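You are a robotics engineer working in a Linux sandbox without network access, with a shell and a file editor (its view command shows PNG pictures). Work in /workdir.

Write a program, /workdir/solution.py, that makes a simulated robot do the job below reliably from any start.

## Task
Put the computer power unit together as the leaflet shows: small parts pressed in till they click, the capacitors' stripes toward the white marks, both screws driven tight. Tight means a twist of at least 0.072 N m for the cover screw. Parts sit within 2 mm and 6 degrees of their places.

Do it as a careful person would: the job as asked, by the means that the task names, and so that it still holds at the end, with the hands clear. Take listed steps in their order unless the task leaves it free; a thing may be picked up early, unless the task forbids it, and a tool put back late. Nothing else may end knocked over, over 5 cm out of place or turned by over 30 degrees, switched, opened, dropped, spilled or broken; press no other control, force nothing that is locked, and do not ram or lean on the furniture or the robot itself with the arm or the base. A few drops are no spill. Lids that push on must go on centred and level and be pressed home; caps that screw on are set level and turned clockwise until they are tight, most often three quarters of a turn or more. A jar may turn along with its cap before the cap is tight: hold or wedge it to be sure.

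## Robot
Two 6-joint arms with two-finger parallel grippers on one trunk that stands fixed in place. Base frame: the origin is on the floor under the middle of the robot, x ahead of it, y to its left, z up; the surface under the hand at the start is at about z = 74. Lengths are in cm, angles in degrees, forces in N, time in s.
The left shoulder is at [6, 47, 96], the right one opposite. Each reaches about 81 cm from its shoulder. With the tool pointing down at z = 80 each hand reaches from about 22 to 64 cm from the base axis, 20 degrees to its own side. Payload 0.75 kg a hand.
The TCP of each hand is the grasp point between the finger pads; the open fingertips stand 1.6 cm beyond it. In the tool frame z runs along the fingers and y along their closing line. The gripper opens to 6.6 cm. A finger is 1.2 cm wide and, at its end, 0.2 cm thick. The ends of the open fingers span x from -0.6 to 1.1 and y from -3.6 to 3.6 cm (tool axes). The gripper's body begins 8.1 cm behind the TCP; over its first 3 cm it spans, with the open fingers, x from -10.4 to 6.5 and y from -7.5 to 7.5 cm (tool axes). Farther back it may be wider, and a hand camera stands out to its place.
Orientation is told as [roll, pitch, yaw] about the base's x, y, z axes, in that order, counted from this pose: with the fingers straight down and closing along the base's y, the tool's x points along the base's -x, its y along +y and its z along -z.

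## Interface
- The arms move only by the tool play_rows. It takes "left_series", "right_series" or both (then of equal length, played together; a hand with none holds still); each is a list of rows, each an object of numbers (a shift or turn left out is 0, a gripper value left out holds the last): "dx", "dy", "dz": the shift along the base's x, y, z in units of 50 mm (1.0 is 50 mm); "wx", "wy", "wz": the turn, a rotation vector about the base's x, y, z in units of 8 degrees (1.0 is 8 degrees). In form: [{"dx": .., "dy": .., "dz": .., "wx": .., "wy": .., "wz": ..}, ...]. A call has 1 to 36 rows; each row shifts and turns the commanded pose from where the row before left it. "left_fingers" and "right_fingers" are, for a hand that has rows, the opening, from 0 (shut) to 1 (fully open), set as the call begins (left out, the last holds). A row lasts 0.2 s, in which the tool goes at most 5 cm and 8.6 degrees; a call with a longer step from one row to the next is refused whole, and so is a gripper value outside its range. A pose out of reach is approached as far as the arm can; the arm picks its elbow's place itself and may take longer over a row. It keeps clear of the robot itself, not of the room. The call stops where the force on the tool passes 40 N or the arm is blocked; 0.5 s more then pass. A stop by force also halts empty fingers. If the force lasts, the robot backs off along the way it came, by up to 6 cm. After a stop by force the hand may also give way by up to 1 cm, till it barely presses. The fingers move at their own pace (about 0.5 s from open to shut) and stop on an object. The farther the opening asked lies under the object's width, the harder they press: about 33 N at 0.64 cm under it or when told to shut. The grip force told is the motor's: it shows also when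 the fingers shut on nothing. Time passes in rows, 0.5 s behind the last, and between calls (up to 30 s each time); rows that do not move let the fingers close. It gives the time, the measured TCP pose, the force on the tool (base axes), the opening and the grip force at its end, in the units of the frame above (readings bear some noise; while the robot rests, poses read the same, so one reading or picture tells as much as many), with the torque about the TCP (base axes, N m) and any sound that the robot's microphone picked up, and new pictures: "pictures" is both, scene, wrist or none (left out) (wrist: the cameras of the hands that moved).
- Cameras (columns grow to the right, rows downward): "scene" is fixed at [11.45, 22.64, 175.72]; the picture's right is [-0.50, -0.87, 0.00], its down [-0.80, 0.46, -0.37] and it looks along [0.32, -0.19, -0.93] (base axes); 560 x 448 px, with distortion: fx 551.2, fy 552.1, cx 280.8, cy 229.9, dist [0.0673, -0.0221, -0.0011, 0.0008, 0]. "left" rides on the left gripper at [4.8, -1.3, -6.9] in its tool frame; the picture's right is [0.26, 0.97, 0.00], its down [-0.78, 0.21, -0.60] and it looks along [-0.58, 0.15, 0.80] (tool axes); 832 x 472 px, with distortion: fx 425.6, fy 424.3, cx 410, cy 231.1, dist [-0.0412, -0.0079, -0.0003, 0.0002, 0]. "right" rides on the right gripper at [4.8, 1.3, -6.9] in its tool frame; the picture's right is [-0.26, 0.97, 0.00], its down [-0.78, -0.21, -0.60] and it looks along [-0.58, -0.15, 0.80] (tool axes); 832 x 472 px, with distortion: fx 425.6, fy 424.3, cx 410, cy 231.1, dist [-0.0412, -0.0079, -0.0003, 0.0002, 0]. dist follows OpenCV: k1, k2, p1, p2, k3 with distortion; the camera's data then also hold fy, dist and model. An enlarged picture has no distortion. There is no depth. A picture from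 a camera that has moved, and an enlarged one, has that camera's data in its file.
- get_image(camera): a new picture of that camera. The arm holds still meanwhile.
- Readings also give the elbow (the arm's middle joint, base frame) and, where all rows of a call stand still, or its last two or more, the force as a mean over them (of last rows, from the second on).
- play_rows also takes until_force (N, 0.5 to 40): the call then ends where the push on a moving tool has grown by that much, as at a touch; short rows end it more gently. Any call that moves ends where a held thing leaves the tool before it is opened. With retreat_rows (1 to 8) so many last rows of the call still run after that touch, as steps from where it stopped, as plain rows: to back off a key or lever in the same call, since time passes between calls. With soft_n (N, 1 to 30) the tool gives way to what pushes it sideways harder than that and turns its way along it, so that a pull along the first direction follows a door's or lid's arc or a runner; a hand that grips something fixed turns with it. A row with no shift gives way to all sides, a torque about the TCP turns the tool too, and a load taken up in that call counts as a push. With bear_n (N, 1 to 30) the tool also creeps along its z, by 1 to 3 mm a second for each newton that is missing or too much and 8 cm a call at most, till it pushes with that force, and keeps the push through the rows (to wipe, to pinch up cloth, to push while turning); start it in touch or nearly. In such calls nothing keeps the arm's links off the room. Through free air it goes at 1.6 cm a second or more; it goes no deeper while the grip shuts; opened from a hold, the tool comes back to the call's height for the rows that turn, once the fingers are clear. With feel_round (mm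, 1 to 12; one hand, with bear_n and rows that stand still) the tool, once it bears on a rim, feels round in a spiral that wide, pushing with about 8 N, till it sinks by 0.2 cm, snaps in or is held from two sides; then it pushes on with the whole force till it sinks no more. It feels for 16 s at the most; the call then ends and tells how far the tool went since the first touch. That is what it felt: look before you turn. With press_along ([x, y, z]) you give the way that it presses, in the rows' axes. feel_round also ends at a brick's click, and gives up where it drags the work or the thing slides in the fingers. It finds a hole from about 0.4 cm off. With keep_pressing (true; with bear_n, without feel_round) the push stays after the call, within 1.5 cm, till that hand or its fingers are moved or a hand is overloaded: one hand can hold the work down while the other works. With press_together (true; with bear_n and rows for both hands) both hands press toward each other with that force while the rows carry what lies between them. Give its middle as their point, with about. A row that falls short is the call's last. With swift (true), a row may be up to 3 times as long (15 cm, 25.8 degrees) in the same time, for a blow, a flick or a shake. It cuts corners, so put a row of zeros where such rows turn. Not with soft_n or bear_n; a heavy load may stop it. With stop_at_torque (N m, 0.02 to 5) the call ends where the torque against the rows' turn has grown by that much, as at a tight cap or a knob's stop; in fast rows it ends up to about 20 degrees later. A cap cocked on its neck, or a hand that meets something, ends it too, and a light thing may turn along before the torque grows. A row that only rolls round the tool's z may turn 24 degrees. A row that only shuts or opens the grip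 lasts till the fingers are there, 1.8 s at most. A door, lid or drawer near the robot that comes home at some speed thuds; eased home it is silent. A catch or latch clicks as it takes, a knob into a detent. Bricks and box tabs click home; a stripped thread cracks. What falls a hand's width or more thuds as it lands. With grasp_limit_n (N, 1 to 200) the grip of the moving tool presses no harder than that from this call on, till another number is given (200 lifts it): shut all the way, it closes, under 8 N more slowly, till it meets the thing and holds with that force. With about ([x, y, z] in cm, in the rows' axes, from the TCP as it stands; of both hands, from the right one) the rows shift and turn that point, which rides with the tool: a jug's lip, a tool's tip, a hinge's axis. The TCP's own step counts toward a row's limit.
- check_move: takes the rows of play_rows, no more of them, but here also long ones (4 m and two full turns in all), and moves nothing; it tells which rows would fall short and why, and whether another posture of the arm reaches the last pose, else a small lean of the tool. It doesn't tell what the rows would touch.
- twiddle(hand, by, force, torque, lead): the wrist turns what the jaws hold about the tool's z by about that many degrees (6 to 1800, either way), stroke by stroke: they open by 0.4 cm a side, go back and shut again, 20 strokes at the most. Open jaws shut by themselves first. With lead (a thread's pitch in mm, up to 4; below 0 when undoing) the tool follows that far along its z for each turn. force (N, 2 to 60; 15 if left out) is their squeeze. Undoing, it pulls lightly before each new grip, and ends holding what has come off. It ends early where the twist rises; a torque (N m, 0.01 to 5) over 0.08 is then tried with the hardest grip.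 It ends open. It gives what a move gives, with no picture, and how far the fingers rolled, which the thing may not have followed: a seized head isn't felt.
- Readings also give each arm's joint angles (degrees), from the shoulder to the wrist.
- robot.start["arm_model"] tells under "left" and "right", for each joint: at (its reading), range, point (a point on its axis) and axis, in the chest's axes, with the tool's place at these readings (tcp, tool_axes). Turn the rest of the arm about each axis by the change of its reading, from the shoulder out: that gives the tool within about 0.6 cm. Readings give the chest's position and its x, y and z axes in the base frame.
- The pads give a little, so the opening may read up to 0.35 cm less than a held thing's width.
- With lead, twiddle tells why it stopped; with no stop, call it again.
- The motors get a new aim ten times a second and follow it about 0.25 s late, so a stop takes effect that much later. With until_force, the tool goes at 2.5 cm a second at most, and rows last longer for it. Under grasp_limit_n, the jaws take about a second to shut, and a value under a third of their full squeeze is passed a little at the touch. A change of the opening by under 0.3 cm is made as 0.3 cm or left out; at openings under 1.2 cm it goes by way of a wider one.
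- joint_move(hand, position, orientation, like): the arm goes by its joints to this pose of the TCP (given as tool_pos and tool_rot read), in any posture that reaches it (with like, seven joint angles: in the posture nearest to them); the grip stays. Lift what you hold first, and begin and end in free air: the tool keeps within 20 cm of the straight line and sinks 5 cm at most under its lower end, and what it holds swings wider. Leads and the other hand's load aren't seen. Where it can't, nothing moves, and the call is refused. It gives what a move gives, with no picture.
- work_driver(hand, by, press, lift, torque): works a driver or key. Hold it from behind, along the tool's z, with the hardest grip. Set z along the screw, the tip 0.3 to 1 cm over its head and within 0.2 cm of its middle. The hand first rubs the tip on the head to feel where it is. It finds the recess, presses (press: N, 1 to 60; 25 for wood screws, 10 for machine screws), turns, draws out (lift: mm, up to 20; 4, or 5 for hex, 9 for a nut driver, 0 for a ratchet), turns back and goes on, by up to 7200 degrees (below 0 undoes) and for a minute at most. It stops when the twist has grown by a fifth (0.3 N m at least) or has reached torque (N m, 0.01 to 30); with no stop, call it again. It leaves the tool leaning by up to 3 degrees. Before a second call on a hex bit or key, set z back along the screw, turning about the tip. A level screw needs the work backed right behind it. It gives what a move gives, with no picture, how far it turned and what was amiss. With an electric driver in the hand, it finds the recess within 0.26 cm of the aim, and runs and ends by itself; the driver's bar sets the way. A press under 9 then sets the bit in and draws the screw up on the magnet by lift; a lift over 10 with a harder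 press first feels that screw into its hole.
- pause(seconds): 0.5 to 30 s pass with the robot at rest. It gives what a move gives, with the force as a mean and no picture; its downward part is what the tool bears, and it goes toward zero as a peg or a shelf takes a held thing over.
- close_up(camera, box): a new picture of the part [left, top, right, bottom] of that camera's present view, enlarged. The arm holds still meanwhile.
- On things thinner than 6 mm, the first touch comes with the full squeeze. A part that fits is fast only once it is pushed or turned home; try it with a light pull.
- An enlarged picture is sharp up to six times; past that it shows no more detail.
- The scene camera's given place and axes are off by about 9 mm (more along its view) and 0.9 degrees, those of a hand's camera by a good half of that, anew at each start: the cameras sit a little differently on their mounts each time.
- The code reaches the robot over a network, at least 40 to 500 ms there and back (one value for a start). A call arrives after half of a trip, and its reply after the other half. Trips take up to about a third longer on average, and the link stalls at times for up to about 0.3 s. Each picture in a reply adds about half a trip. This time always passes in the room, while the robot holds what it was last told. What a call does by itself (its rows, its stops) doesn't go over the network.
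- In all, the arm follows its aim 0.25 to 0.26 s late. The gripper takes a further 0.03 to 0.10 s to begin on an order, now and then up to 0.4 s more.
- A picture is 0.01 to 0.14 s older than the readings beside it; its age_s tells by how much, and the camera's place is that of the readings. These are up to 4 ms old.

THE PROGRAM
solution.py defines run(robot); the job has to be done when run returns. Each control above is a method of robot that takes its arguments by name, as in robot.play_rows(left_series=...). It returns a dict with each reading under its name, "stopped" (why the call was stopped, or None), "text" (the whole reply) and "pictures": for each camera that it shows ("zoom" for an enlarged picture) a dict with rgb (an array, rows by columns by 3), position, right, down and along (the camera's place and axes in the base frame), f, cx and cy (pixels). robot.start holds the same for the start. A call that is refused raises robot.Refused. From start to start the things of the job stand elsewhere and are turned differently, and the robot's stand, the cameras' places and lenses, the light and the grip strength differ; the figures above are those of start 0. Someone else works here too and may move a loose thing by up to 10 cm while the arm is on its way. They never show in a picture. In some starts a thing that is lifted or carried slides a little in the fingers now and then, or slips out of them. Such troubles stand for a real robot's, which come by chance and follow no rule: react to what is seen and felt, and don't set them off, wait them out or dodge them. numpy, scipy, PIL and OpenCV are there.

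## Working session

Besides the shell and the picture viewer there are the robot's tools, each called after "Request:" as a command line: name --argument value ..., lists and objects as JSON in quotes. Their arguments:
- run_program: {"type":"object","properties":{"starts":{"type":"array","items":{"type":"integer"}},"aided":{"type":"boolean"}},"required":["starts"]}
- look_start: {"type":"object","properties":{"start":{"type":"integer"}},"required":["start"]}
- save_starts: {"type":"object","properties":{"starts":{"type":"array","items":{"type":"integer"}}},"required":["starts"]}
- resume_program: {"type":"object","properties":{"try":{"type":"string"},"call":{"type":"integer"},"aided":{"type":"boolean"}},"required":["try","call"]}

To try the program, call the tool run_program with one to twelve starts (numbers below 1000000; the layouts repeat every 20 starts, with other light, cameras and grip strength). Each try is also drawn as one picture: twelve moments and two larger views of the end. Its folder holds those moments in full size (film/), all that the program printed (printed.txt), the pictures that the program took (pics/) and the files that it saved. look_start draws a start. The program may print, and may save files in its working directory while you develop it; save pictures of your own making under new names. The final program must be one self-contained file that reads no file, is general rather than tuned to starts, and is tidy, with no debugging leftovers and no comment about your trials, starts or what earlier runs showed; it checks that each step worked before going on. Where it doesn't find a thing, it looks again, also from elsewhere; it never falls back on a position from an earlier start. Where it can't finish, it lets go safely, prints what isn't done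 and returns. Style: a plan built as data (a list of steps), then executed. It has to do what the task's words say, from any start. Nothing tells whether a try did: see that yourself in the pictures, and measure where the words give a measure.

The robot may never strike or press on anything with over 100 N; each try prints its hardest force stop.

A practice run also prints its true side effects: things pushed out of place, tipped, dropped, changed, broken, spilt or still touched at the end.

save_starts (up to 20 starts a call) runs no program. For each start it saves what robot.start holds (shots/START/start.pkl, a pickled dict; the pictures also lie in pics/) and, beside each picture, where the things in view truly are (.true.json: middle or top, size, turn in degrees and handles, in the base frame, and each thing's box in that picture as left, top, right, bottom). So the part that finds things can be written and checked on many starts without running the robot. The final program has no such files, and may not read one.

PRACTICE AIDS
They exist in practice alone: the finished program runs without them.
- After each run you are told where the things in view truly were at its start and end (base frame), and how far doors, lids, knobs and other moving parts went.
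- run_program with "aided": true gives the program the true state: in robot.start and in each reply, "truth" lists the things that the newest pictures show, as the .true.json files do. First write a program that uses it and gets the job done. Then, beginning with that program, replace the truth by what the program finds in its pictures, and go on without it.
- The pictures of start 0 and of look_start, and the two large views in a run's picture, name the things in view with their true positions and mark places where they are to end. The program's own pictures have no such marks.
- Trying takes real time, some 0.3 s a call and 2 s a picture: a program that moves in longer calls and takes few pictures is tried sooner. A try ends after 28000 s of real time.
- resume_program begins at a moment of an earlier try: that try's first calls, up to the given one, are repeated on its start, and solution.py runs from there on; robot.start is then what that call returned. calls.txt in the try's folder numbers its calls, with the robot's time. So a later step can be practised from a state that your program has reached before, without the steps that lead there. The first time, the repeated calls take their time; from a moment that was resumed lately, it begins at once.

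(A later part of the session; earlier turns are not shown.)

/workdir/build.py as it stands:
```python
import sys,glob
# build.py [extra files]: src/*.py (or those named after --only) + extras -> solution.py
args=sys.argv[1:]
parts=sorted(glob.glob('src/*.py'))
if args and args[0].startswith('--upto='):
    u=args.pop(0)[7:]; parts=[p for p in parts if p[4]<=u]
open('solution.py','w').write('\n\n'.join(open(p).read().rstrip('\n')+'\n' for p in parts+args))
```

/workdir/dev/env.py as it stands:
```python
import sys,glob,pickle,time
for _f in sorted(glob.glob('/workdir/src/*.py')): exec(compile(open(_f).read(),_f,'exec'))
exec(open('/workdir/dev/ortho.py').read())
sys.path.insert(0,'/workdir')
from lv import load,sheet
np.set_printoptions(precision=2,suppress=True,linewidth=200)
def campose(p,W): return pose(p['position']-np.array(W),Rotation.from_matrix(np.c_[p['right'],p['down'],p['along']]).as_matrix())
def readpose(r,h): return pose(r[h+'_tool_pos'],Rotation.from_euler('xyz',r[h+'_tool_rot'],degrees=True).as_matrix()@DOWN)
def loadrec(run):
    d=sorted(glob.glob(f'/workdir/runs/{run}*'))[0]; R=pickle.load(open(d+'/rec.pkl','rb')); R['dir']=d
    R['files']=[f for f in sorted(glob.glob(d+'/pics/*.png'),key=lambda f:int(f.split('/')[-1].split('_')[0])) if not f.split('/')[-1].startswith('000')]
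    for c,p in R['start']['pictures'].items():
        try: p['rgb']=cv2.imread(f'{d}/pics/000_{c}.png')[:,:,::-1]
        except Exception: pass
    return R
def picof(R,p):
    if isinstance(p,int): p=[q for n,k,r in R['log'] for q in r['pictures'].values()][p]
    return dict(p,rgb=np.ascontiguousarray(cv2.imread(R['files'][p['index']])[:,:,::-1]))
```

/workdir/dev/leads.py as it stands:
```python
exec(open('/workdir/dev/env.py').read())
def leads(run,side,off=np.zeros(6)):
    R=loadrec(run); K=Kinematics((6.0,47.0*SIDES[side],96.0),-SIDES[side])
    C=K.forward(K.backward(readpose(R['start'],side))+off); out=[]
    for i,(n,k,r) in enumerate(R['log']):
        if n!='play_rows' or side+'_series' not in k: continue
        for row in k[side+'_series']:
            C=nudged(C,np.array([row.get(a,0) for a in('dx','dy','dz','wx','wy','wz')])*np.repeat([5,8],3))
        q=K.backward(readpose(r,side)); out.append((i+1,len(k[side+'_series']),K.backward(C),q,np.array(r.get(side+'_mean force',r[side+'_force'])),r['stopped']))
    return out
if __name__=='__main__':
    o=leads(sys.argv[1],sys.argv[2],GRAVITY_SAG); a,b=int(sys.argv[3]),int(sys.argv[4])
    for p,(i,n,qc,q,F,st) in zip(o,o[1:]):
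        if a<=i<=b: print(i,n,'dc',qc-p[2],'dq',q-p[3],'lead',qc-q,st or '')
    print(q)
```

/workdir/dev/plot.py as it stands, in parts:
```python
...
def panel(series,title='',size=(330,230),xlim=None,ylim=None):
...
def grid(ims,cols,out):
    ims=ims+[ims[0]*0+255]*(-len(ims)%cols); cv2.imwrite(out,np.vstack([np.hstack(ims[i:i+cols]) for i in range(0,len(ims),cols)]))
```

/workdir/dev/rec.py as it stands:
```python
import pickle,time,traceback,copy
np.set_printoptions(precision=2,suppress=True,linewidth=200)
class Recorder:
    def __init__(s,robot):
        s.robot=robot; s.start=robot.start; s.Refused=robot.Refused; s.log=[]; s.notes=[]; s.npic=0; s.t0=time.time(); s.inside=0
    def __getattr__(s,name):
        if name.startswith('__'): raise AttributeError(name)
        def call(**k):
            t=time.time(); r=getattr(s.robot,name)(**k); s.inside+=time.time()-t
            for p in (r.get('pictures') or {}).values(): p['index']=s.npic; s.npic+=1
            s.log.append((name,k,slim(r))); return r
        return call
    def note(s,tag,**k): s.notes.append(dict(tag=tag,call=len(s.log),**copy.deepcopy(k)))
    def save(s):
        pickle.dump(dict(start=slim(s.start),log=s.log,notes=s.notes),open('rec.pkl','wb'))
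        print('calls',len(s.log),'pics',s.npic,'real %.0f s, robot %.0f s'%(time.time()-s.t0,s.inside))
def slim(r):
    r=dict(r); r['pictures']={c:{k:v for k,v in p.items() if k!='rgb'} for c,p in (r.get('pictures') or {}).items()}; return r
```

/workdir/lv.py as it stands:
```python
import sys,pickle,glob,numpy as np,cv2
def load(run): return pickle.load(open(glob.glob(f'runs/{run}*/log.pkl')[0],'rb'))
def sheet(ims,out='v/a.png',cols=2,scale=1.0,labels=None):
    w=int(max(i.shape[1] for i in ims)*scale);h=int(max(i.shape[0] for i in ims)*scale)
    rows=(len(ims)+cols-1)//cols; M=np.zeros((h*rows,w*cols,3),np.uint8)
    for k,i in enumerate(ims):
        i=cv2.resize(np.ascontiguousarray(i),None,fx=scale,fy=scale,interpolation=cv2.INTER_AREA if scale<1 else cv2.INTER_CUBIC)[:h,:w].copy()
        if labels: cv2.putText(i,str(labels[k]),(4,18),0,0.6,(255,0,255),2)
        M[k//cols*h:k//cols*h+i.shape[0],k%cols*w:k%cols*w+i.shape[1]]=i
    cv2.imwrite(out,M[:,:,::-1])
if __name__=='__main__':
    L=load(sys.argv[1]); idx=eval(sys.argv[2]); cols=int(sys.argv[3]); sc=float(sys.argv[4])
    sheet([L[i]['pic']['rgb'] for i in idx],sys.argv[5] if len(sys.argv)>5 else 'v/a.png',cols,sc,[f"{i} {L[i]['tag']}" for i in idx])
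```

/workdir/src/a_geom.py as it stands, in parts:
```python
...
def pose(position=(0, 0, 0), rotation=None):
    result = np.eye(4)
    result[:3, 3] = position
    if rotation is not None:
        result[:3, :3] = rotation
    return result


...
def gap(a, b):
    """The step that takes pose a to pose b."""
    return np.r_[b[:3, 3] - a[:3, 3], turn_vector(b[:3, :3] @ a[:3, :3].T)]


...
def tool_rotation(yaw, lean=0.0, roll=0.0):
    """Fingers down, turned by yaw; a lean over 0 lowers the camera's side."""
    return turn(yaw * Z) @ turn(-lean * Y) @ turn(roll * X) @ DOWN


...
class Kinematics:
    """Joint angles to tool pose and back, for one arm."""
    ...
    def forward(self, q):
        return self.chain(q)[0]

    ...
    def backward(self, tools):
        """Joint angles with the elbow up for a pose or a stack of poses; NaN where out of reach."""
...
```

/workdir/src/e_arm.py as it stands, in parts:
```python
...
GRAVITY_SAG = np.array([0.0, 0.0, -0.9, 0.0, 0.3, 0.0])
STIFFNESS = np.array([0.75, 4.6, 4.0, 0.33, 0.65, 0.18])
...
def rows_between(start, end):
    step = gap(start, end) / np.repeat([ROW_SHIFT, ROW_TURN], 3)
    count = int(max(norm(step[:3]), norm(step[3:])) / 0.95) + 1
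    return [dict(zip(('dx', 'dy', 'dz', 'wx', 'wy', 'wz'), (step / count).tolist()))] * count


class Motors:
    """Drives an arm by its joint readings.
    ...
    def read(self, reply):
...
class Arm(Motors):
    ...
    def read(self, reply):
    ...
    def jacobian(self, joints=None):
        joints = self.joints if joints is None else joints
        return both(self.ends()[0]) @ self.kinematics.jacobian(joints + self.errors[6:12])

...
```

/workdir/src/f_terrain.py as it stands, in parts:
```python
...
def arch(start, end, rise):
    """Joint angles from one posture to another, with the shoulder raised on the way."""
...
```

View /workdir/v/a.png

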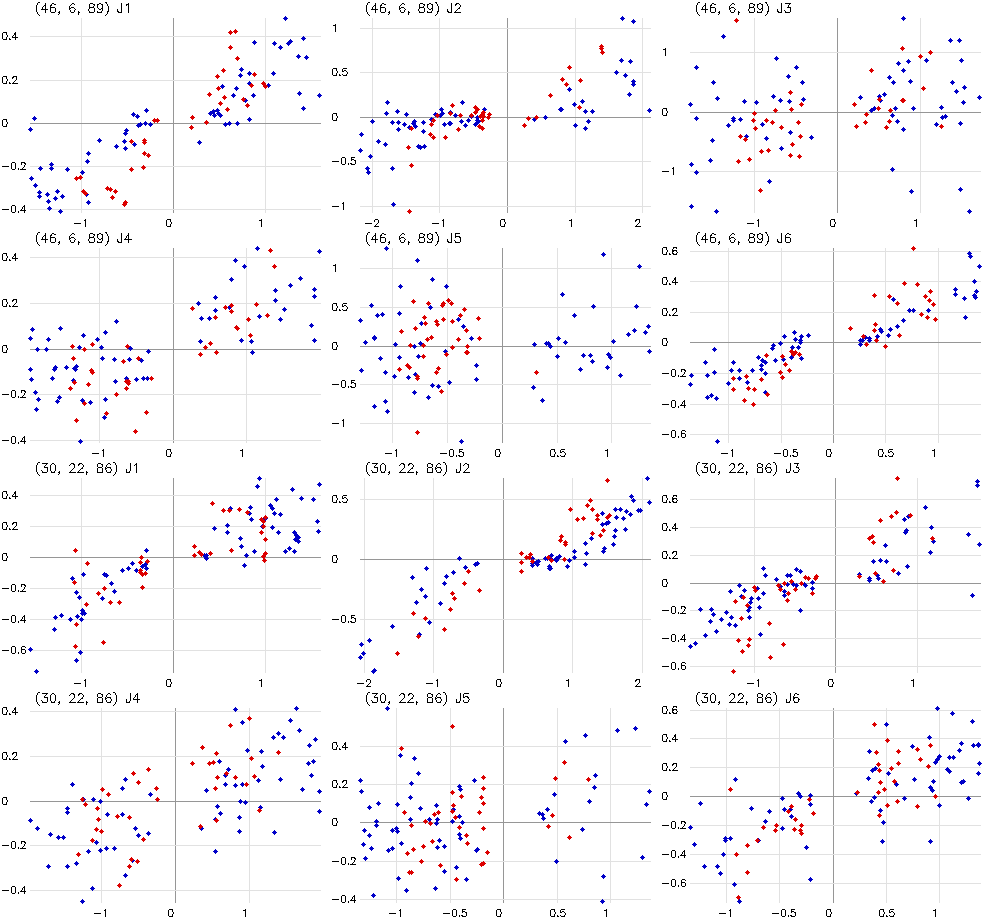

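```bash
cd /workdir && export OMP_NUM_THREADS=1 OPENBLAS_NUM_THREADS=1 && python3 - <<'EOF'
exec(open('/workdir/dev/env.py').read()); exec(open('/workdir/dev/plot.py').read())
R=loadrec('015'); T=[n for n in R['notes'] if n['tag']=='trial']
for P in ((46,6,89),(30,22,86)):
    t=[n for n in T if n['mode']=='pulse' and n['P']==P]
    A=np.array([n['A'] for n in t]); D=np.array([n['q1']-n['q0'] for n in t])
    X_=np.c_[A[1:],D[:-1],np.ones(len(A)-1)]; c=np.linalg.lstsq(X_,D[1:],rcond=None)[0]; print(c.T, (D[1:]-X_@c).std(0), D.std(0))
K=Kinematics((6,47,96),-1)
E=[]
for n,k,r in R['log'][130:]:
    q=np.array(r['left_joint angles'])[[0,1,3,4,5,6]]; E.append(K.backward(readpose(r,'left'))-q)
E=np.array(E); print(E.mean(0),E.std(0)); print(np.corrcoef(E.T))
for n,k,r in R['log'][140:150]: print(r['left_joint angles'],r['left_tool_pos'],r['left_tool_rot'],r['time'])
print(R['log'][150][2]['text'])
EOF
```

```text
[[ 0.19 -0.   -0.    0.   -0.01  0.01  0.06  0.01 -0.08 -0.01 -0.06 -0.05  0.01]
 [-0.01  0.2   0.02 -0.01 -0.05  0.05 -0.    0.16 -0.02 -0.14  0.07 -0.03  0.09]
 [ 0.02 -0.07  0.2   0.14 -0.02  0.03 -0.59  0.16 -0.   -1.09 -0.74  0.07  0.08]
 [ 0.01 -0.   -0.    0.1   0.02 -0.02  0.   -0.07  0.08 -0.11  0.08  0.11  0.05]
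 [-0.01  0.08 -0.02 -0.1   0.08 -0.02  0.4  -0.09  0.11  0.53  0.6  -0.15  0.01]
 [-0.03 -0.   -0.02 -0.01  0.02  0.24  0.06 -0.04 -0.03 -0.03 -0.02 -0.06  0.02]] [0.1  0.2  0.5  0.12 0.39 0.09] [0.22 0.32 0.69 0.18 0.49 0.23]
[[ 0.25  0.02 -0.01 -0.   -0.02  0.   -0.08 -0.04 -0.09  0.01 -0.11  0.06 -0.07]
 [-0.02  0.27  0.02  0.    0.04 -0.02 -0.08  0.06 -0.04 -0.04  0.07 -0.08 -0.1 ]
 [ 0.01  0.01  0.21  0.01  0.02 -0.    0.04  0.    0.04 -0.02 -0.13  0.09  0.08]
 [ 0.02  0.    0.01  0.12  0.03  0.02  0.05  0.05 -0.04  0.07 -0.02  0.09 -0.02]
 [-0.03  0.   -0.01 -0.01  0.06 -0.01 -0.07 -0.09 -0.    0.05  0.22  0.04  0.04]
 [ 0.01  0.02 -0.04 -0.03  0.02  0.26 -0.06 -0.08 -0.09  0.07 -0.05  0.03 -0.06]] [0.13 0.13 0.12 0.14 0.2  0.18] [0.29 0.35 0.25 0.2  0.21 0.29]
[-0.   -0.01  0.03 -0.02 -0.05  0.07] [0.04 0.03 0.05 0.04 0.06 0.06]
[[ 1.   -0.16 -0.01 -0.49  0.06  0.52]
 [-0.16  1.   -0.29  0.14  0.18 -0.19]
 [-0.01 -0.29  1.    0.05 -0.66 -0.01]
 [-0.49  0.14  0.05  1.   -0.03 -0.58]
 [ 0.06  0.18 -0.66 -0.03  1.   -0.03]
 [ 0.52 -0.19 -0.01 -0.58 -0.03  1.  ]]
[44.8, 9.5, 0.0, 119.6, 0.1, 51.6, 25.2] [29.99, 23.13, 85.68] [0.2, 0.6, -19.5] 281.8
[45.0, 9.5, 0.0, 119.4, 0.1, 51.5, 25.5] [30.04, 22.94, 85.79] [0.1, 0.4, -19.5] 283.4
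[45.0, 8.9, 0.0, 119.3, 0.3, 51.6, 24.8] [30.1, 22.8, 86.17] [-0.2, -0.1, -20.0] 285.1
[45.3, 9.3, 0.0, 119.1, 0.1, 52.1, 24.8] [29.91, 22.78, 86.0] [0.2, 0.5, -20.4] 286.8
[44.8, 9.1, 0.0, 119.1, -0.2, 52.2, 24.4] [30.2, 23.09, 86.12] [0.3, 0.3, -20.5] 288.4
[45.0, 9.5, 0.0, 118.7, -0.4, 52.3, 24.6] [30.29, 22.87, 86.08] [0.5, 0.2, -20.6] 290.1
[45.3, 9.5, 0.0, 118.5, 0.0, 52.1, 24.4] [30.22, 22.57, 86.12] [0.1, 0.1, -20.9] 291.8
[45.5, 9.5, 0.0, 118.5, 0.3, 52.1, 24.4] [30.04, 22.4, 86.12] [-0.1, 0.2, -21.0] 293.4
[45.8, 9.5, 0.0, 118.9, 0.5, 52.0, 24.5] [29.72, 22.38, 85.95] [-0.2, 0.5, -21.0] 295.1
[45.5, 10.0, 0.0, 118.9, 0.5, 52.3, 24.6] [29.76, 22.69, 85.72] [0.2, 1.2, -20.5] 296.8
time: 298.4
left_tool_pos: [29.64, 22.61, 85.63]
left_tool_rot: [0.1, 1.5, -20.2]
left_force: [1.6, -3.6, -2.7]
left_moment: [-0.13, -0.07, 0.18]
left_gripper_width: 6.6
left_finger_force: 0.0
left_joint angles: [45.5, 10.2, 0.0, 118.8, 0.8, 52.4, 24.8]
left_elbow: [13.8, 39.0, 124.47]
right_tool_pos: [33.57, -10.73, 98.01]
right_tool_rot: [-0.7, 0.7, 0.3]
right_force: [0.0, 1.7, -0.3]
right_moment: [-0.01, 0.01, 0.01]
right_gripper_width: 6.6
right_finger_force: 0.0
right_joint angles: [52.7, 20.7, 0.0, 77.0, 0.2, 83.3, 52.4]
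right_elbow: [15.8, -34.1, 122.02]
left joints allow a turn about the tool's z of: [200.0, -150.0]
chest position: [-0.01, 0.02, 96.01]
chest axes: [[1.0, 0.0, 0.0], [0.0, 1.0, 0.0], [0.0, 0.0, 1.0]]
```

```bash
cd /workdir && export OMP_NUM_THREADS=1 OPENBLAS_NUM_THREADS=1 && rm -f v/a.png && python3 - <<'EOF'
exec(open('/workdir/dev/leads.py').read().split("if __name__")[0]); exec(open('/workdir/dev/plot.py').read())
R=loadrec('015'); K=Kinematics((6,47,96),-1); o=leads('015','left',GRAVITY_SAG); ims=[]
for a,b in ((11,118),(130,238)):
    L=[];Tq=[]
    for i,n,qc,q,F,st in o:
        if a<=i<=b:
            r=R['log'][i-1][2]; J=K.jacobian(q); tau=np.degrees(J[:3]).T@F/100+J[3:].T@np.array(r['left_moment'])
            L.append(qc-q); Tq.append(-tau/STIFFNESS)
    L=np.array(L);Tq=np.array(Tq)
    for j in range(6):
        c=np.polyfit(L[:,j],Tq[:,j],1); ims.append(panel([(L[:,j],Tq[:,j])],f'J{j+1} slope {c[0]:.2f} res {(Tq[:,j]-np.polyval(c,L[:,j])).std():.2f}'))
grid(ims,3,'v/a.png')
F=np.array([r['right_force']+r['right_moment'] for n,k,r in R['log']]); print(F.std(0)); print([r['right_tool_rot'] for n,k,r in R['log'][::12]])
print([ 'left_mean force' in r for n,k,r in R['log'][11:16]])
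EOF
```

```text
[0.52 0.58 0.47 0.03 0.02 0.02]
[[-0.8, 0.7, 0.2], [-0.7, 0.7, 0.2], [-0.7, 0.7, 0.2], [-0.7, 0.7, 0.2], [-0.7, 0.7, 0.2], [-0.7, 0.7, 0.2], [-0.7, 0.7, 0.2], [-0.7, 0.7, 0.3], [-0.7, 0.7, 0.3], [-0.7, 0.7, 0.3], [-0.7, 0.7, 0.3], [-0.7, 0.7, 0.3], [-0.7, 0.7, 0.3], [-0.7, 0.7, 0.3], [-0.7, 0.7, 0.3], [-0.7, 0.7, 0.3], [-0.7, 0.7, 0.3], [-0.7, 0.7, 0.3], [-0.7, 0.7, 0.3], [-0.7, 0.7, 0.3]]
[False, False, False, False, False]
```

View /workdir/v/a.png

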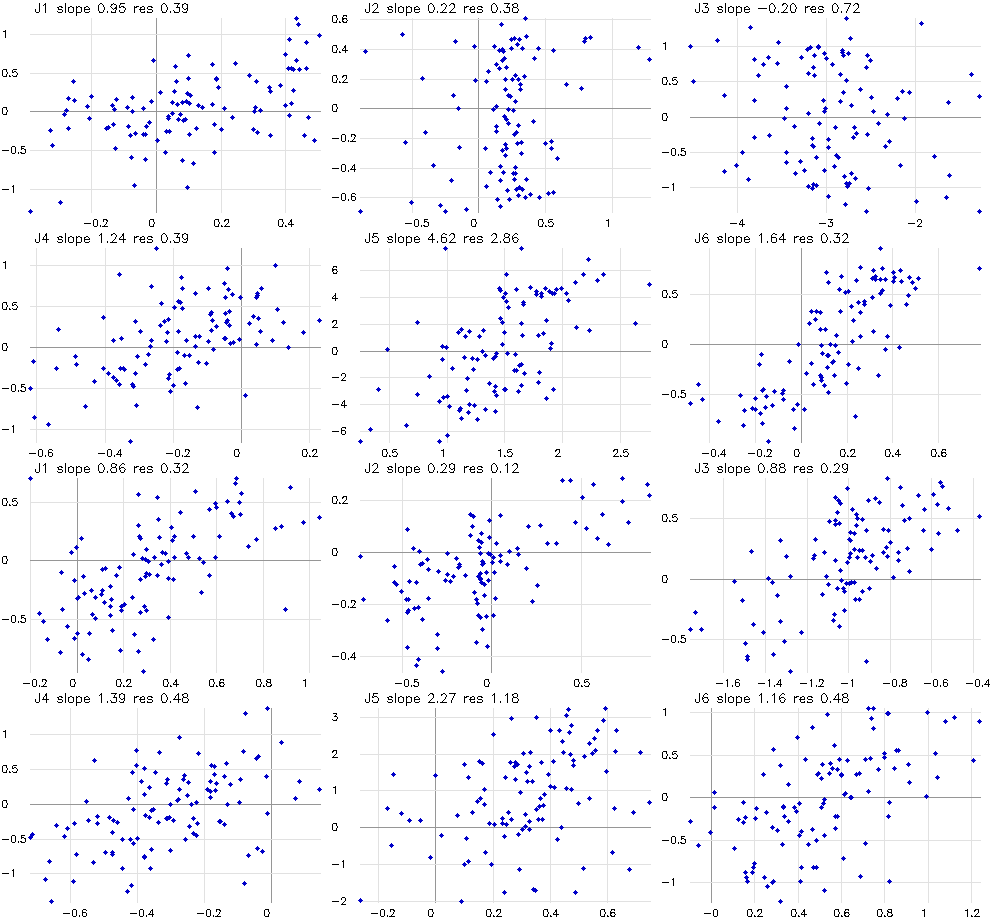

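```bash
cd /workdir && export OMP_NUM_THREADS=1 OPENBLAS_NUM_THREADS=1 && rm -f v/a.png && python3 - <<'EOF'
exec(open('/workdir/dev/leads.py').read().split("if __name__")[0]); exec(open('/workdir/dev/plot.py').read())
R=loadrec('015'); K=Kinematics((6,47,96),-1); o=leads('015','left',GRAVITY_SAG); ims=[]
I=np.array([x[0] for x in o]); G=np.array([gap(K.forward(x[3]),K.forward(x[2])) for x in o]); L=np.array([x[2]-x[3] for x in o]); Q=np.array([x[3] for x in o]); F=np.array([x[4] for x in o])
for j in range(6): ims.append(panel([(I,L[:,j],1)],f'lead J{j+1}',(500,170)))
for j in range(3): ims.append(panel([(I,G[:,j],1),(I,-F[:,j]/20,1)],f'cmd-read {j}; -F/20',(500,170)))
ims.append(panel([(I[12:118],Q[12:118,2],1)],'q3',(500,170)))
grid(ims,2,'v/a.png')
print(R['log'][5][2]['text'][:300])
print(set(l for n,k,r in R['log'] for l in r['text'].split('\n') if not l.startswith(('left','right','time','chest'))))
EOF
```

```text
time: 17.7
left_tool_pos: [43.85, 5.76, 88.14]
left_tool_rot: [-0.2, 3.1, -19.9]
left_force: [16.3, -17.6, -0.4]
left_mean force: [17.23, -17.43, -0.3]
left_moment: [0.12, 0.02, -0.13]
left_gripper_width: 6.6
left_finger_force: 0.1
left_joint angles: [46.9, 50.7, 0.0, 43.6, 1.6, 88.4, 26.8]
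left_elb
set()
```

View /workdir/v/a.png

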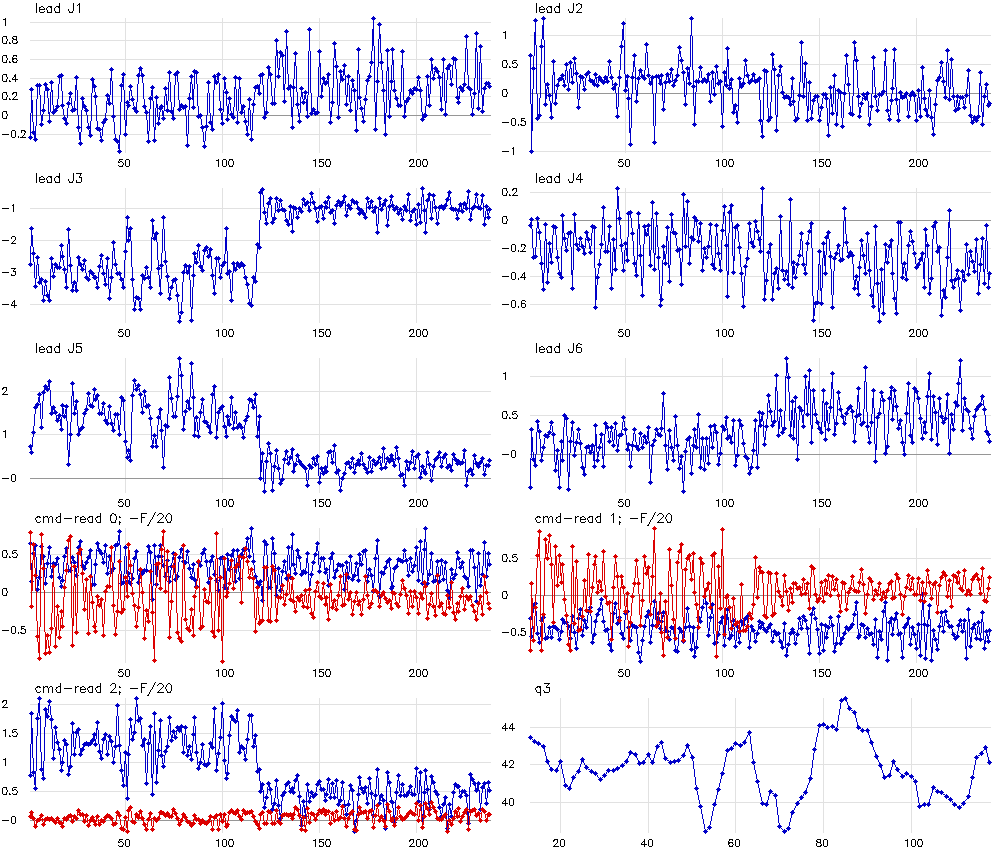

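```bash
cd /workdir && export OMP_NUM_THREADS=1 OPENBLAS_NUM_THREADS=1 && python3 - <<'EOF'
exec(open('/workdir/dev/env.py').read())
R=loadrec('015'); T=[n for n in R['notes'] if n['tag']=='trial']
for a,b in ((46,62),(160,172)):
  for n in T:
    if a<=n['call']<=b:
        r=R['log'][n['call']-1]; print(n['call'],len(r[1]['left_series']),'A',n['A'],'dq',n['q1']-n['q0'],r[2]['left_force'],r[2]['left_moment'],round(r[2]['time']-R['log'][n['call']-2][2]['time'],1))
EOF
```

```text
46 4 A [ 0.88  1.83  1.25 -1.26 -1.25  0.44] dq [ 0.37  0.62  0.08 -0.41  0.05  0.09] [5.0, -5.1, -2.7] [-0.03, -0.14, -0.06] 1.7
47 4 A [ 1.21 -1.37  0.92 -1.86  1.23 -0.47] dq [ 0.49 -0.05  0.07 -0.19  0.52 -0.11] [-8.3, 6.7, -1.9] [0.14, 0.01, -0.12] 1.6
48 4 A [-0.99 -2.06  0.27 -0.58 -1.07 -0.68] dq [-0.23 -0.58  0.25  0.   -0.34 -0.12] [5.2, -5.3, 2.6] [0.08, -0.13, -0.08] 1.7
49 4 A [-1.2  -1.68 -1.5   0.76  0.96 -1.17] dq [-0.34 -0.98  0.5   0.18 -0.27 -0.34] [4.5, -2.1, 2.9] [0.05, 0.14, -0.12] 1.6
50 4 A [ 1.45  1.11 -0.68 -0.33  0.55 -1.14] dq [ 0.3   0.17 -0.61 -0.01  0.67 -0.19] [-3.9, 4.3, -1.2] [0.0, 0.09, -0.12] 1.8
51 4 A [-0.52 -1.38 -1.46  1.88  1.25 -0.37] dq [-0.05 -0.07 -1.67  0.11  1.03  0.07] [0.9, -0.7, 3.6] [0.03, 0.16, -0.06] 1.7
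52 4 A [-0.35  0.91  0.66 -1.57 -0.64 -0.31] dq [-0.01  0.31 -0.96 -0.23  0.87  0.01] [-12.7, 13.7, -3.4] [-0.03, -0.13, 0.0] 1.6
53 4 A [-1.45  1.7   0.89 -1.12 -0.77  1.25] dq [-0.21  1.11 -1.33 -0.23  1.11  0.29] [-7.1, 7.3, -4.5] [-0.03, -0.15, 0.11] 1.7
54 4 A [-0.8  -1.61 -0.77 -1.33  1.08 -0.37] dq [-0.08 -0.06  0.26 -0.09 -0.38  0.02] [0.3, 0.2, 0.2] [-0.04, -0.12, -0.13] 1.9
55 4 A [-1.51 -2.02  1.36  1.45 -1.07 -0.89] dq [ 0.02 -0.44  1.2   0.13 -0.72 -0.18] [3.3, -3.2, 0.5] [-0.13, -0.02, -0.13] 1.6
56 4 A [ 0.48  1.87  0.73  1.38 -0.63 -0.46] dq [ 0.06  0.37  0.82  0.21 -0.51  0.04] [8.9, -9.6, -2.2] [-0.15, -0.05, 0.02] 1.7
57 4 A [-0.94 -0.57  1.07 -1.22 -0.8   0.46] dq [-0.33 -0.04  0.86 -0.22 -0.61  0.07] [3.8, -3.3, -1.1] [-0.01, -0.17, -0.05] 1.7
58 4 A [-1.23 -1.23  1.47 -0.91 -0.86 -0.65] dq [-0.41 -0.16  1.2   0.07 -0.41 -0.13] [-6.0, 8.1, -3.3] [0.0, -0.17, -0.02] 1.7
59 4 A [-1.46 -0.84 -1.78  0.96 -0.8   0.42] dq [-0.34 -0.08  0.13  0.36 -0.    0.05] [-0.1, 1.2, -0.9] [-0.11, 0.0, 0.07] 1.7
60 4 A [ 0.56  0.4  -1.45 -1.92 -0.48 -0.4 ] dq [-0.   -0.02  0.23 -0.13 -0.47 -0.09] [12.0, -10.7, 1.4] [0.18, 0.01, -0.05] 1.7
61 4 A [ 1.41 -2.05 -1.7  -1.3   0.81  0.25] dq [ 0.07 -0.62 -0.11 -0.07 -0.13 -0.01] [4.7, -5.9, 3.0] [0.18, 0.03, 0.05] 1.7
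62 4 A [ 1.27 -0.63 -0.58 -0.79 -0.94 -1.21] dq [ 0.38 -0.09  0.19 -0.14 -0.15 -0.21] [7.6, -7.6, -0.5] [0.01, -0.14, -0.12] 1.6
160 4 A [ 1.05 -0.72 -1.5   0.34  0.48 -0.96] dq [ 0.33 -0.1  -0.22 -0.12  0.15 -0.29] [0.7, -0.1, -0.5] [-0.03, 0.09, -0.09] 1.7
161 4 A [-0.67 -0.55  1.67  0.57 -1.09  0.99] dq [-0.17 -0.06 -0.09 -0.02  0.6  -0.06] [-4.4, 4.3, -1.1] [0.12, -0.01, 0.06] 1.6
162 4 A [-0.56  1.84 -0.44  1.15 -0.84  0.22] dq [-0.08  0.53 -0.19 -0.03  0.34  0.02] [3.3, -3.6, -4.9] [0.09, 0.05, -0.05] 1.7
163 4 A [-1.06 -0.4  -0.92 -1.13 -1.34 -0.92] dq [-0.22 -0.04 -0.37 -0.39  0.22  0.12] [3.0, -3.3, -0.6] [0.06, -0.04, -0.13] 1.7
164 4 A [ 1.07 -2.04  1.15 -1.7  -1.19  0.67] dq [ 0.19 -0.71  0.22 -0.15 -0.01 -0.01] [-4.8, 3.7, 2.0] [-0.03, -0.12, 0.0] 1.7
165 4 A [-0.75 -0.85 -0.63  1.94 -1.01 -0.76] dq [-0.11 -0.2  -0.09 -0.05 -0.03 -0.08] [1.9, -0.9, -0.7] [-0.1, -0.05, -0.08] 1.7
166 4 A [ 1.    1.43 -0.52  0.53 -0.47 -0.6 ] dq [ 0.25  0.3  -0.01 -0.08  0.07 -0.1 ] [0.0, -1.9, -2.4] [0.16, 0.05, -0.01] 1.7
167 4 A [-0.3   1.52 -1.4   0.61 -1.23  0.36] dq [-0.07  0.31 -0.26 -0.06 -0.13 -0.04] [5.7, -5.2, -3.1] [-0.15, -0.02, -0.07] 1.7
168 4 A [-0.3  -1.85 -1.08  1.86 -0.41  0.74] dq [ 0.05 -0.92 -0.2   0.18  0.19  0.35] [2.3, -1.3, 2.9] [-0.04, 0.09, 0.18] 1.7
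169 4 A [ 1.59 -1.21 -1.53  1.12 -1.19 -0.33] dq [ 0.47 -0.62 -0.19  0.09  0.01  0.02] [-0.1, -1.1, 3.4] [-0.03, 0.08, -0.05] 1.6
170 4 A [-1.12  0.61 -0.59  1.15 -0.41 -1.3 ] dq [-0.4   0.01 -0.01  0.22 -0.08 -0.33] [3.1, -1.1, -2.2] [-0.13, -0.02, -0.06] 1.7
171 4 A [ 1.32  1.63  0.54 -0.35 -0.87  0.39] dq [ 0.12  0.36  0.16  0.03  0.02 -0.  ] [2.2, -3.6, -4.4] [-0.03, -0.16, 0.01] 1.7
172 4 A [ 1.56  1.58 -0.86 -1.58 -0.44  0.33] dq [ 0.23  0.13  0.05 -0.16 -0.23  0.13] [5.8, -7.0, -2.9] [0.11, 0.05, 0.02] 1.6
```

```bash
cd /workdir && cat > dev/x7.py <<'EOF'
def run(robot):
    robot=Recorder(robot); rng=np.random.default_rng(1)
    try:
        m=Motors(robot,'left'); K=m.kinematics
        qc=m.joints.copy()
        def cmd(seq,tag=None):
            nonlocal qc
            tools=[K.forward(q+GRAVITY_SAG) for q in [qc,*seq]]
            rows=[row for a,b in zip(tools,tools[1:]) for row in rows_between(a,b)]
            for f in range(0,len(rows),36): m.read(robot.play_rows(left_series=rows[f:f+36]))
            qc=np.array(seq[-1]); robot.note('trial',mode=tag,qc=qc,q=m.joints.copy(),F=m.force,M=m.reply['left_moment'])
        goal=K.backward(pose((40,12,88),tool_rotation(-20)))
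        cmd(list(arch(qc,goal,3))+[goal]*3)
        E=np.eye(6)
        for k in range(5): cmd([goal]*2,'zero')
        for j in (5,4,3,2,1,0):
            for k in range(8): cmd([goal+E[j]*1.5*(-1)**(k//2),goal,goal],'pulse%d'%j)
        for j in (4,3,2,1,0):
            s=0.2 if j==1 else 0.125
            for k in list(range(1,9))+list(range(7,-9,-1))+list(range(-7,1)): cmd([goal+E[j]*s*k]*2,'ramp%d'%j)
    except Exception: traceback.print_exc()
    robot.save()
EOF
python3 build.py dev/rec.py dev/hooks.py dev/x7.py
```

```text
(no output)
```

Request:
run_program --starts '[0]'

```text
start 0: the program ran to its end; ended at 285 s after 214 calls; force stops 0; side effects: none; picture: runs/016_start0/film.png
truly, at the start (base frame, cm): supply board middle [48.5, 22.6, 78.6], turned -90.0 degrees; case fan middle [35.4, 37.4, 79.2], turned 164.0 degrees; supply cover middle [47.4, -17.9, 79.8], turned 69.0 degrees; ceramic fuse middle [31.0, 22.5, 76.3], turned -90.0 degrees; copper choke middle [43.6, 37.6, 75.8], turned -58.0 degrees; control card middle [31.0, 32.0, 77.8], turned -90.0 degrees; capacitor middle [32.5, -3.2, 76.3], turned 76.0 degrees; capacitor middle [52.4, 41.1, 76.3], turned -55.0 degrees; cover screw middle [37.7, -4.1, 75.5], turned -167.0 degrees; cover screw middle [35.2, -19.8, 75.5], turned 155.0 degrees; cross screwdriver middle [33.8, -25.9, 85.4], turned -115.0 degrees; steel supply case middle [43.5, 5.4, 79.3], turned -90.0 degrees; brown work board middle [42.5, 5.5, 78.3], turned -90.0 degrees; power unit leaflet middle [72.1, 3.7, 87.3], turned -86.0 degrees
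truly, at the end (base frame, cm): supply board middle [48.5, 22.6, 78.6], turned -90.0 degrees; case fan middle [35.4, 37.4, 79.2], turned 164.0 degrees; supply cover middle [47.4, -17.9, 79.8], turned 69.0 degrees; ceramic fuse middle [31.0, 22.5, 76.3], turned -90.0 degrees; copper choke middle [43.6, 37.6, 75.8], turned -58.0 degrees; control card middle [31.0, 32.0, 77.8], turned -90.0 degrees; capacitor middle [32.5, -3.2, 76.3], turned 76.0 degrees; capacitor middle [52.4, 41.1, 76.3], turned -55.0 degrees; cover screw middle [37.7, -4.1, 75.5], turned -167.0 degrees; cover screw middle [35.2, -19.8, 75.5], turned 155.0 degrees; steel supply case middle [43.5, 5.4, 79.3], turned -90.0 degrees; brown work board middle [42.5, 5.5, 78.3], turned -90.0 degrees; cross screwdriver middle [33.8, -25.9, 85.4], turned -115.0 degrees; power unit leaflet middle [72.1, 3.7, 87.3], turned -86.0 degrees
calls 214 pics 0 real 124 s, robot 124 s
```

```bash
cd /workdir && export OMP_NUM_THREADS=1 OPENBLAS_NUM_THREADS=1 && rm -f v/a.png && python3 - <<'EOF'
exec(open('/workdir/dev/env.py').read()); exec(open('/workdir/dev/plot.py').read())
R=loadrec('016'); T=[n for n in R['notes'] if n['tag']=='trial']; ims=[]
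I=np.arange(len(T)); Q=np.array([n['q'] for n in T]); C=np.array([n['qc'] for n in T]); M=np.array([n['M'] for n in T])
for j in range(6): ims.append(panel([(I,Q[:,j]-C[0,j],1),(I,C[:,j]-C[0,j],1)],f'J{j+1} read (blue), cmd (red)',(1100,165)))
grid(ims,1,'v/a.png'); print(C[0])
EOF
```

```text
[45.83 31.39 79.18 -0.   69.43 25.83]
```

View /workdir/v/a.png

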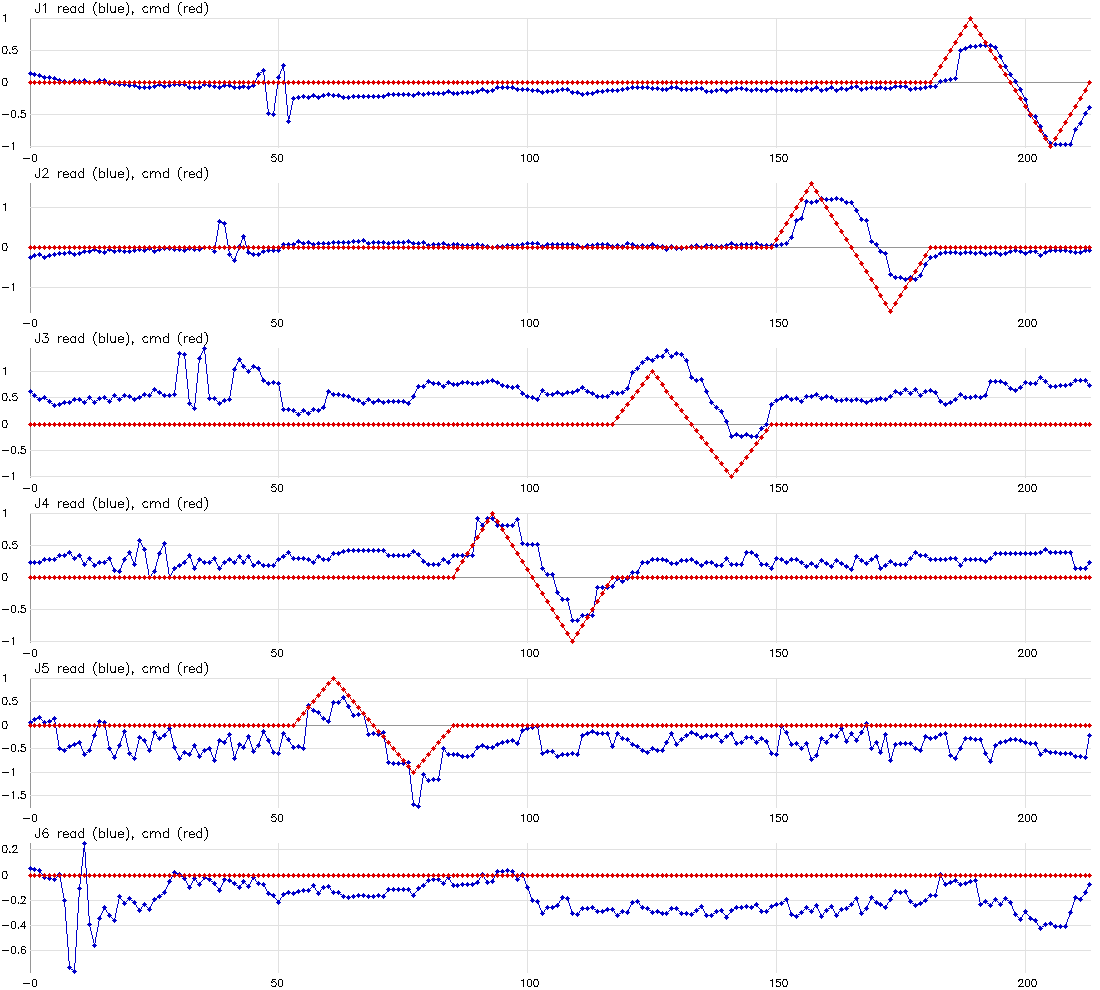

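```bash
cd /workdir && python3 - <<'EOF'
s=open('dev/x7.py').read()
a=s.index("        for k in range(5): cmd"); b=s.index("    except")
s=s[:a]+'''        W=lambda g,A: [g+E[5]*A,g-E[5]*A,g+E[5]*A,g-E[5]*A*0.5,g]
        for A in (1.2,2.4):
          for j in (4,3,2,1):
            s=0.25 if j==1 else 0.15
            for k in list(range(1,6))+list(range(4,-6,-1))+list(range(-4,1)): cmd(W(goal+E[j]*s*k,A),'ramp%d'%j)
'''+s[b:]
open('dev/x8.py','w').write(s)
EOF
python3 build.py dev/rec.py dev/hooks.py dev/x8.py
```

```text
(no output)
```

Request:
run_program --starts '[0]'

```text
start 0: the program ran to its end; ended at 305 s after 161 calls; force stops 0; side effects: none; picture: runs/017_start0/film.png
truly, at the start (base frame, cm): supply board middle [48.5, 22.6, 78.6], turned -90.0 degrees; case fan middle [35.4, 37.4, 79.2], turned 164.0 degrees; supply cover middle [47.4, -17.9, 79.8], turned 69.0 degrees; ceramic fuse middle [31.0, 22.5, 76.3], turned -90.0 degrees; copper choke middle [43.6, 37.6, 75.8], turned -58.0 degrees; control card middle [31.0, 32.0, 77.8], turned -90.0 degrees; capacitor middle [32.5, -3.2, 76.3], turned 76.0 degrees; capacitor middle [52.4, 41.1, 76.3], turned -55.0 degrees; cover screw middle [37.7, -4.1, 75.5], turned -167.0 degrees; cover screw middle [35.2, -19.8, 75.5], turned 155.0 degrees; cross screwdriver middle [33.8, -25.9, 85.4], turned -115.0 degrees; steel supply case middle [43.5, 5.4, 79.3], turned -90.0 degrees; brown work board middle [42.5, 5.5, 78.3], turned -90.0 degrees; power unit leaflet middle [72.1, 3.7, 87.3], turned -86.0 degrees
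truly, at the end (base frame, cm): supply board middle [48.5, 22.6, 78.6], turned -90.0 degrees; case fan middle [35.4, 37.4, 79.2], turned 164.0 degrees; supply cover middle [47.4, -17.9, 79.8], turned 69.0 degrees; ceramic fuse middle [31.0, 22.5, 76.3], turned -90.0 degrees; copper choke middle [43.6, 37.6, 75.8], turned -58.0 degrees; control card middle [31.0, 32.0, 77.8], turned -90.0 degrees; capacitor middle [32.5, -3.2, 76.3], turned 76.0 degrees; capacitor middle [52.4, 41.1, 76.3], turned -55.0 degrees; cover screw middle [37.7, -4.1, 75.5], turned -167.0 degrees; cover screw middle [35.2, -19.8, 75.5], turned 155.0 degrees; steel supply case middle [43.5, 5.4, 79.3], turned -90.0 degrees; brown work board middle [42.5, 5.5, 78.3], turned -90.0 degrees; cross screwdriver middle [33.8, -25.9, 85.4], turned -115.0 degrees; power unit leaflet middle [72.1, 3.7, 87.3], turned -86.0 degrees
calls 161 pics 0 real 119 s, robot 119 s
```

```bash
cd /workdir && export OMP_NUM_THREADS=1 OPENBLAS_NUM_THREADS=1 && rm -f v/a.png && cat > dev/pl.py <<'EOF'
exec(open('/workdir/dev/env.py').read()); exec(open('/workdir/dev/plot.py').read())
R=loadrec(sys.argv[1]); T=[n for n in R['notes'] if n['tag']=='trial']; ims=[]
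I=np.arange(len(T)); Q=np.array([n['q'] for n in T]); C=np.array([n['qc'] for n in T]); M=np.array([n['M'] for n in T])
for j in range(6): ims.append(panel([(I,Q[:,j]-C[0,j],1),(I,C[:,j]-C[0,j],1)],f'J{j+1} read (blue), cmd (red)',(1000,140)))
grid(ims,1,'v/a.png'); print(C[0])
EOF
python3 dev/pl.py 017
```

```text
[45.83 31.39 79.18 -0.   69.43 25.83]
```

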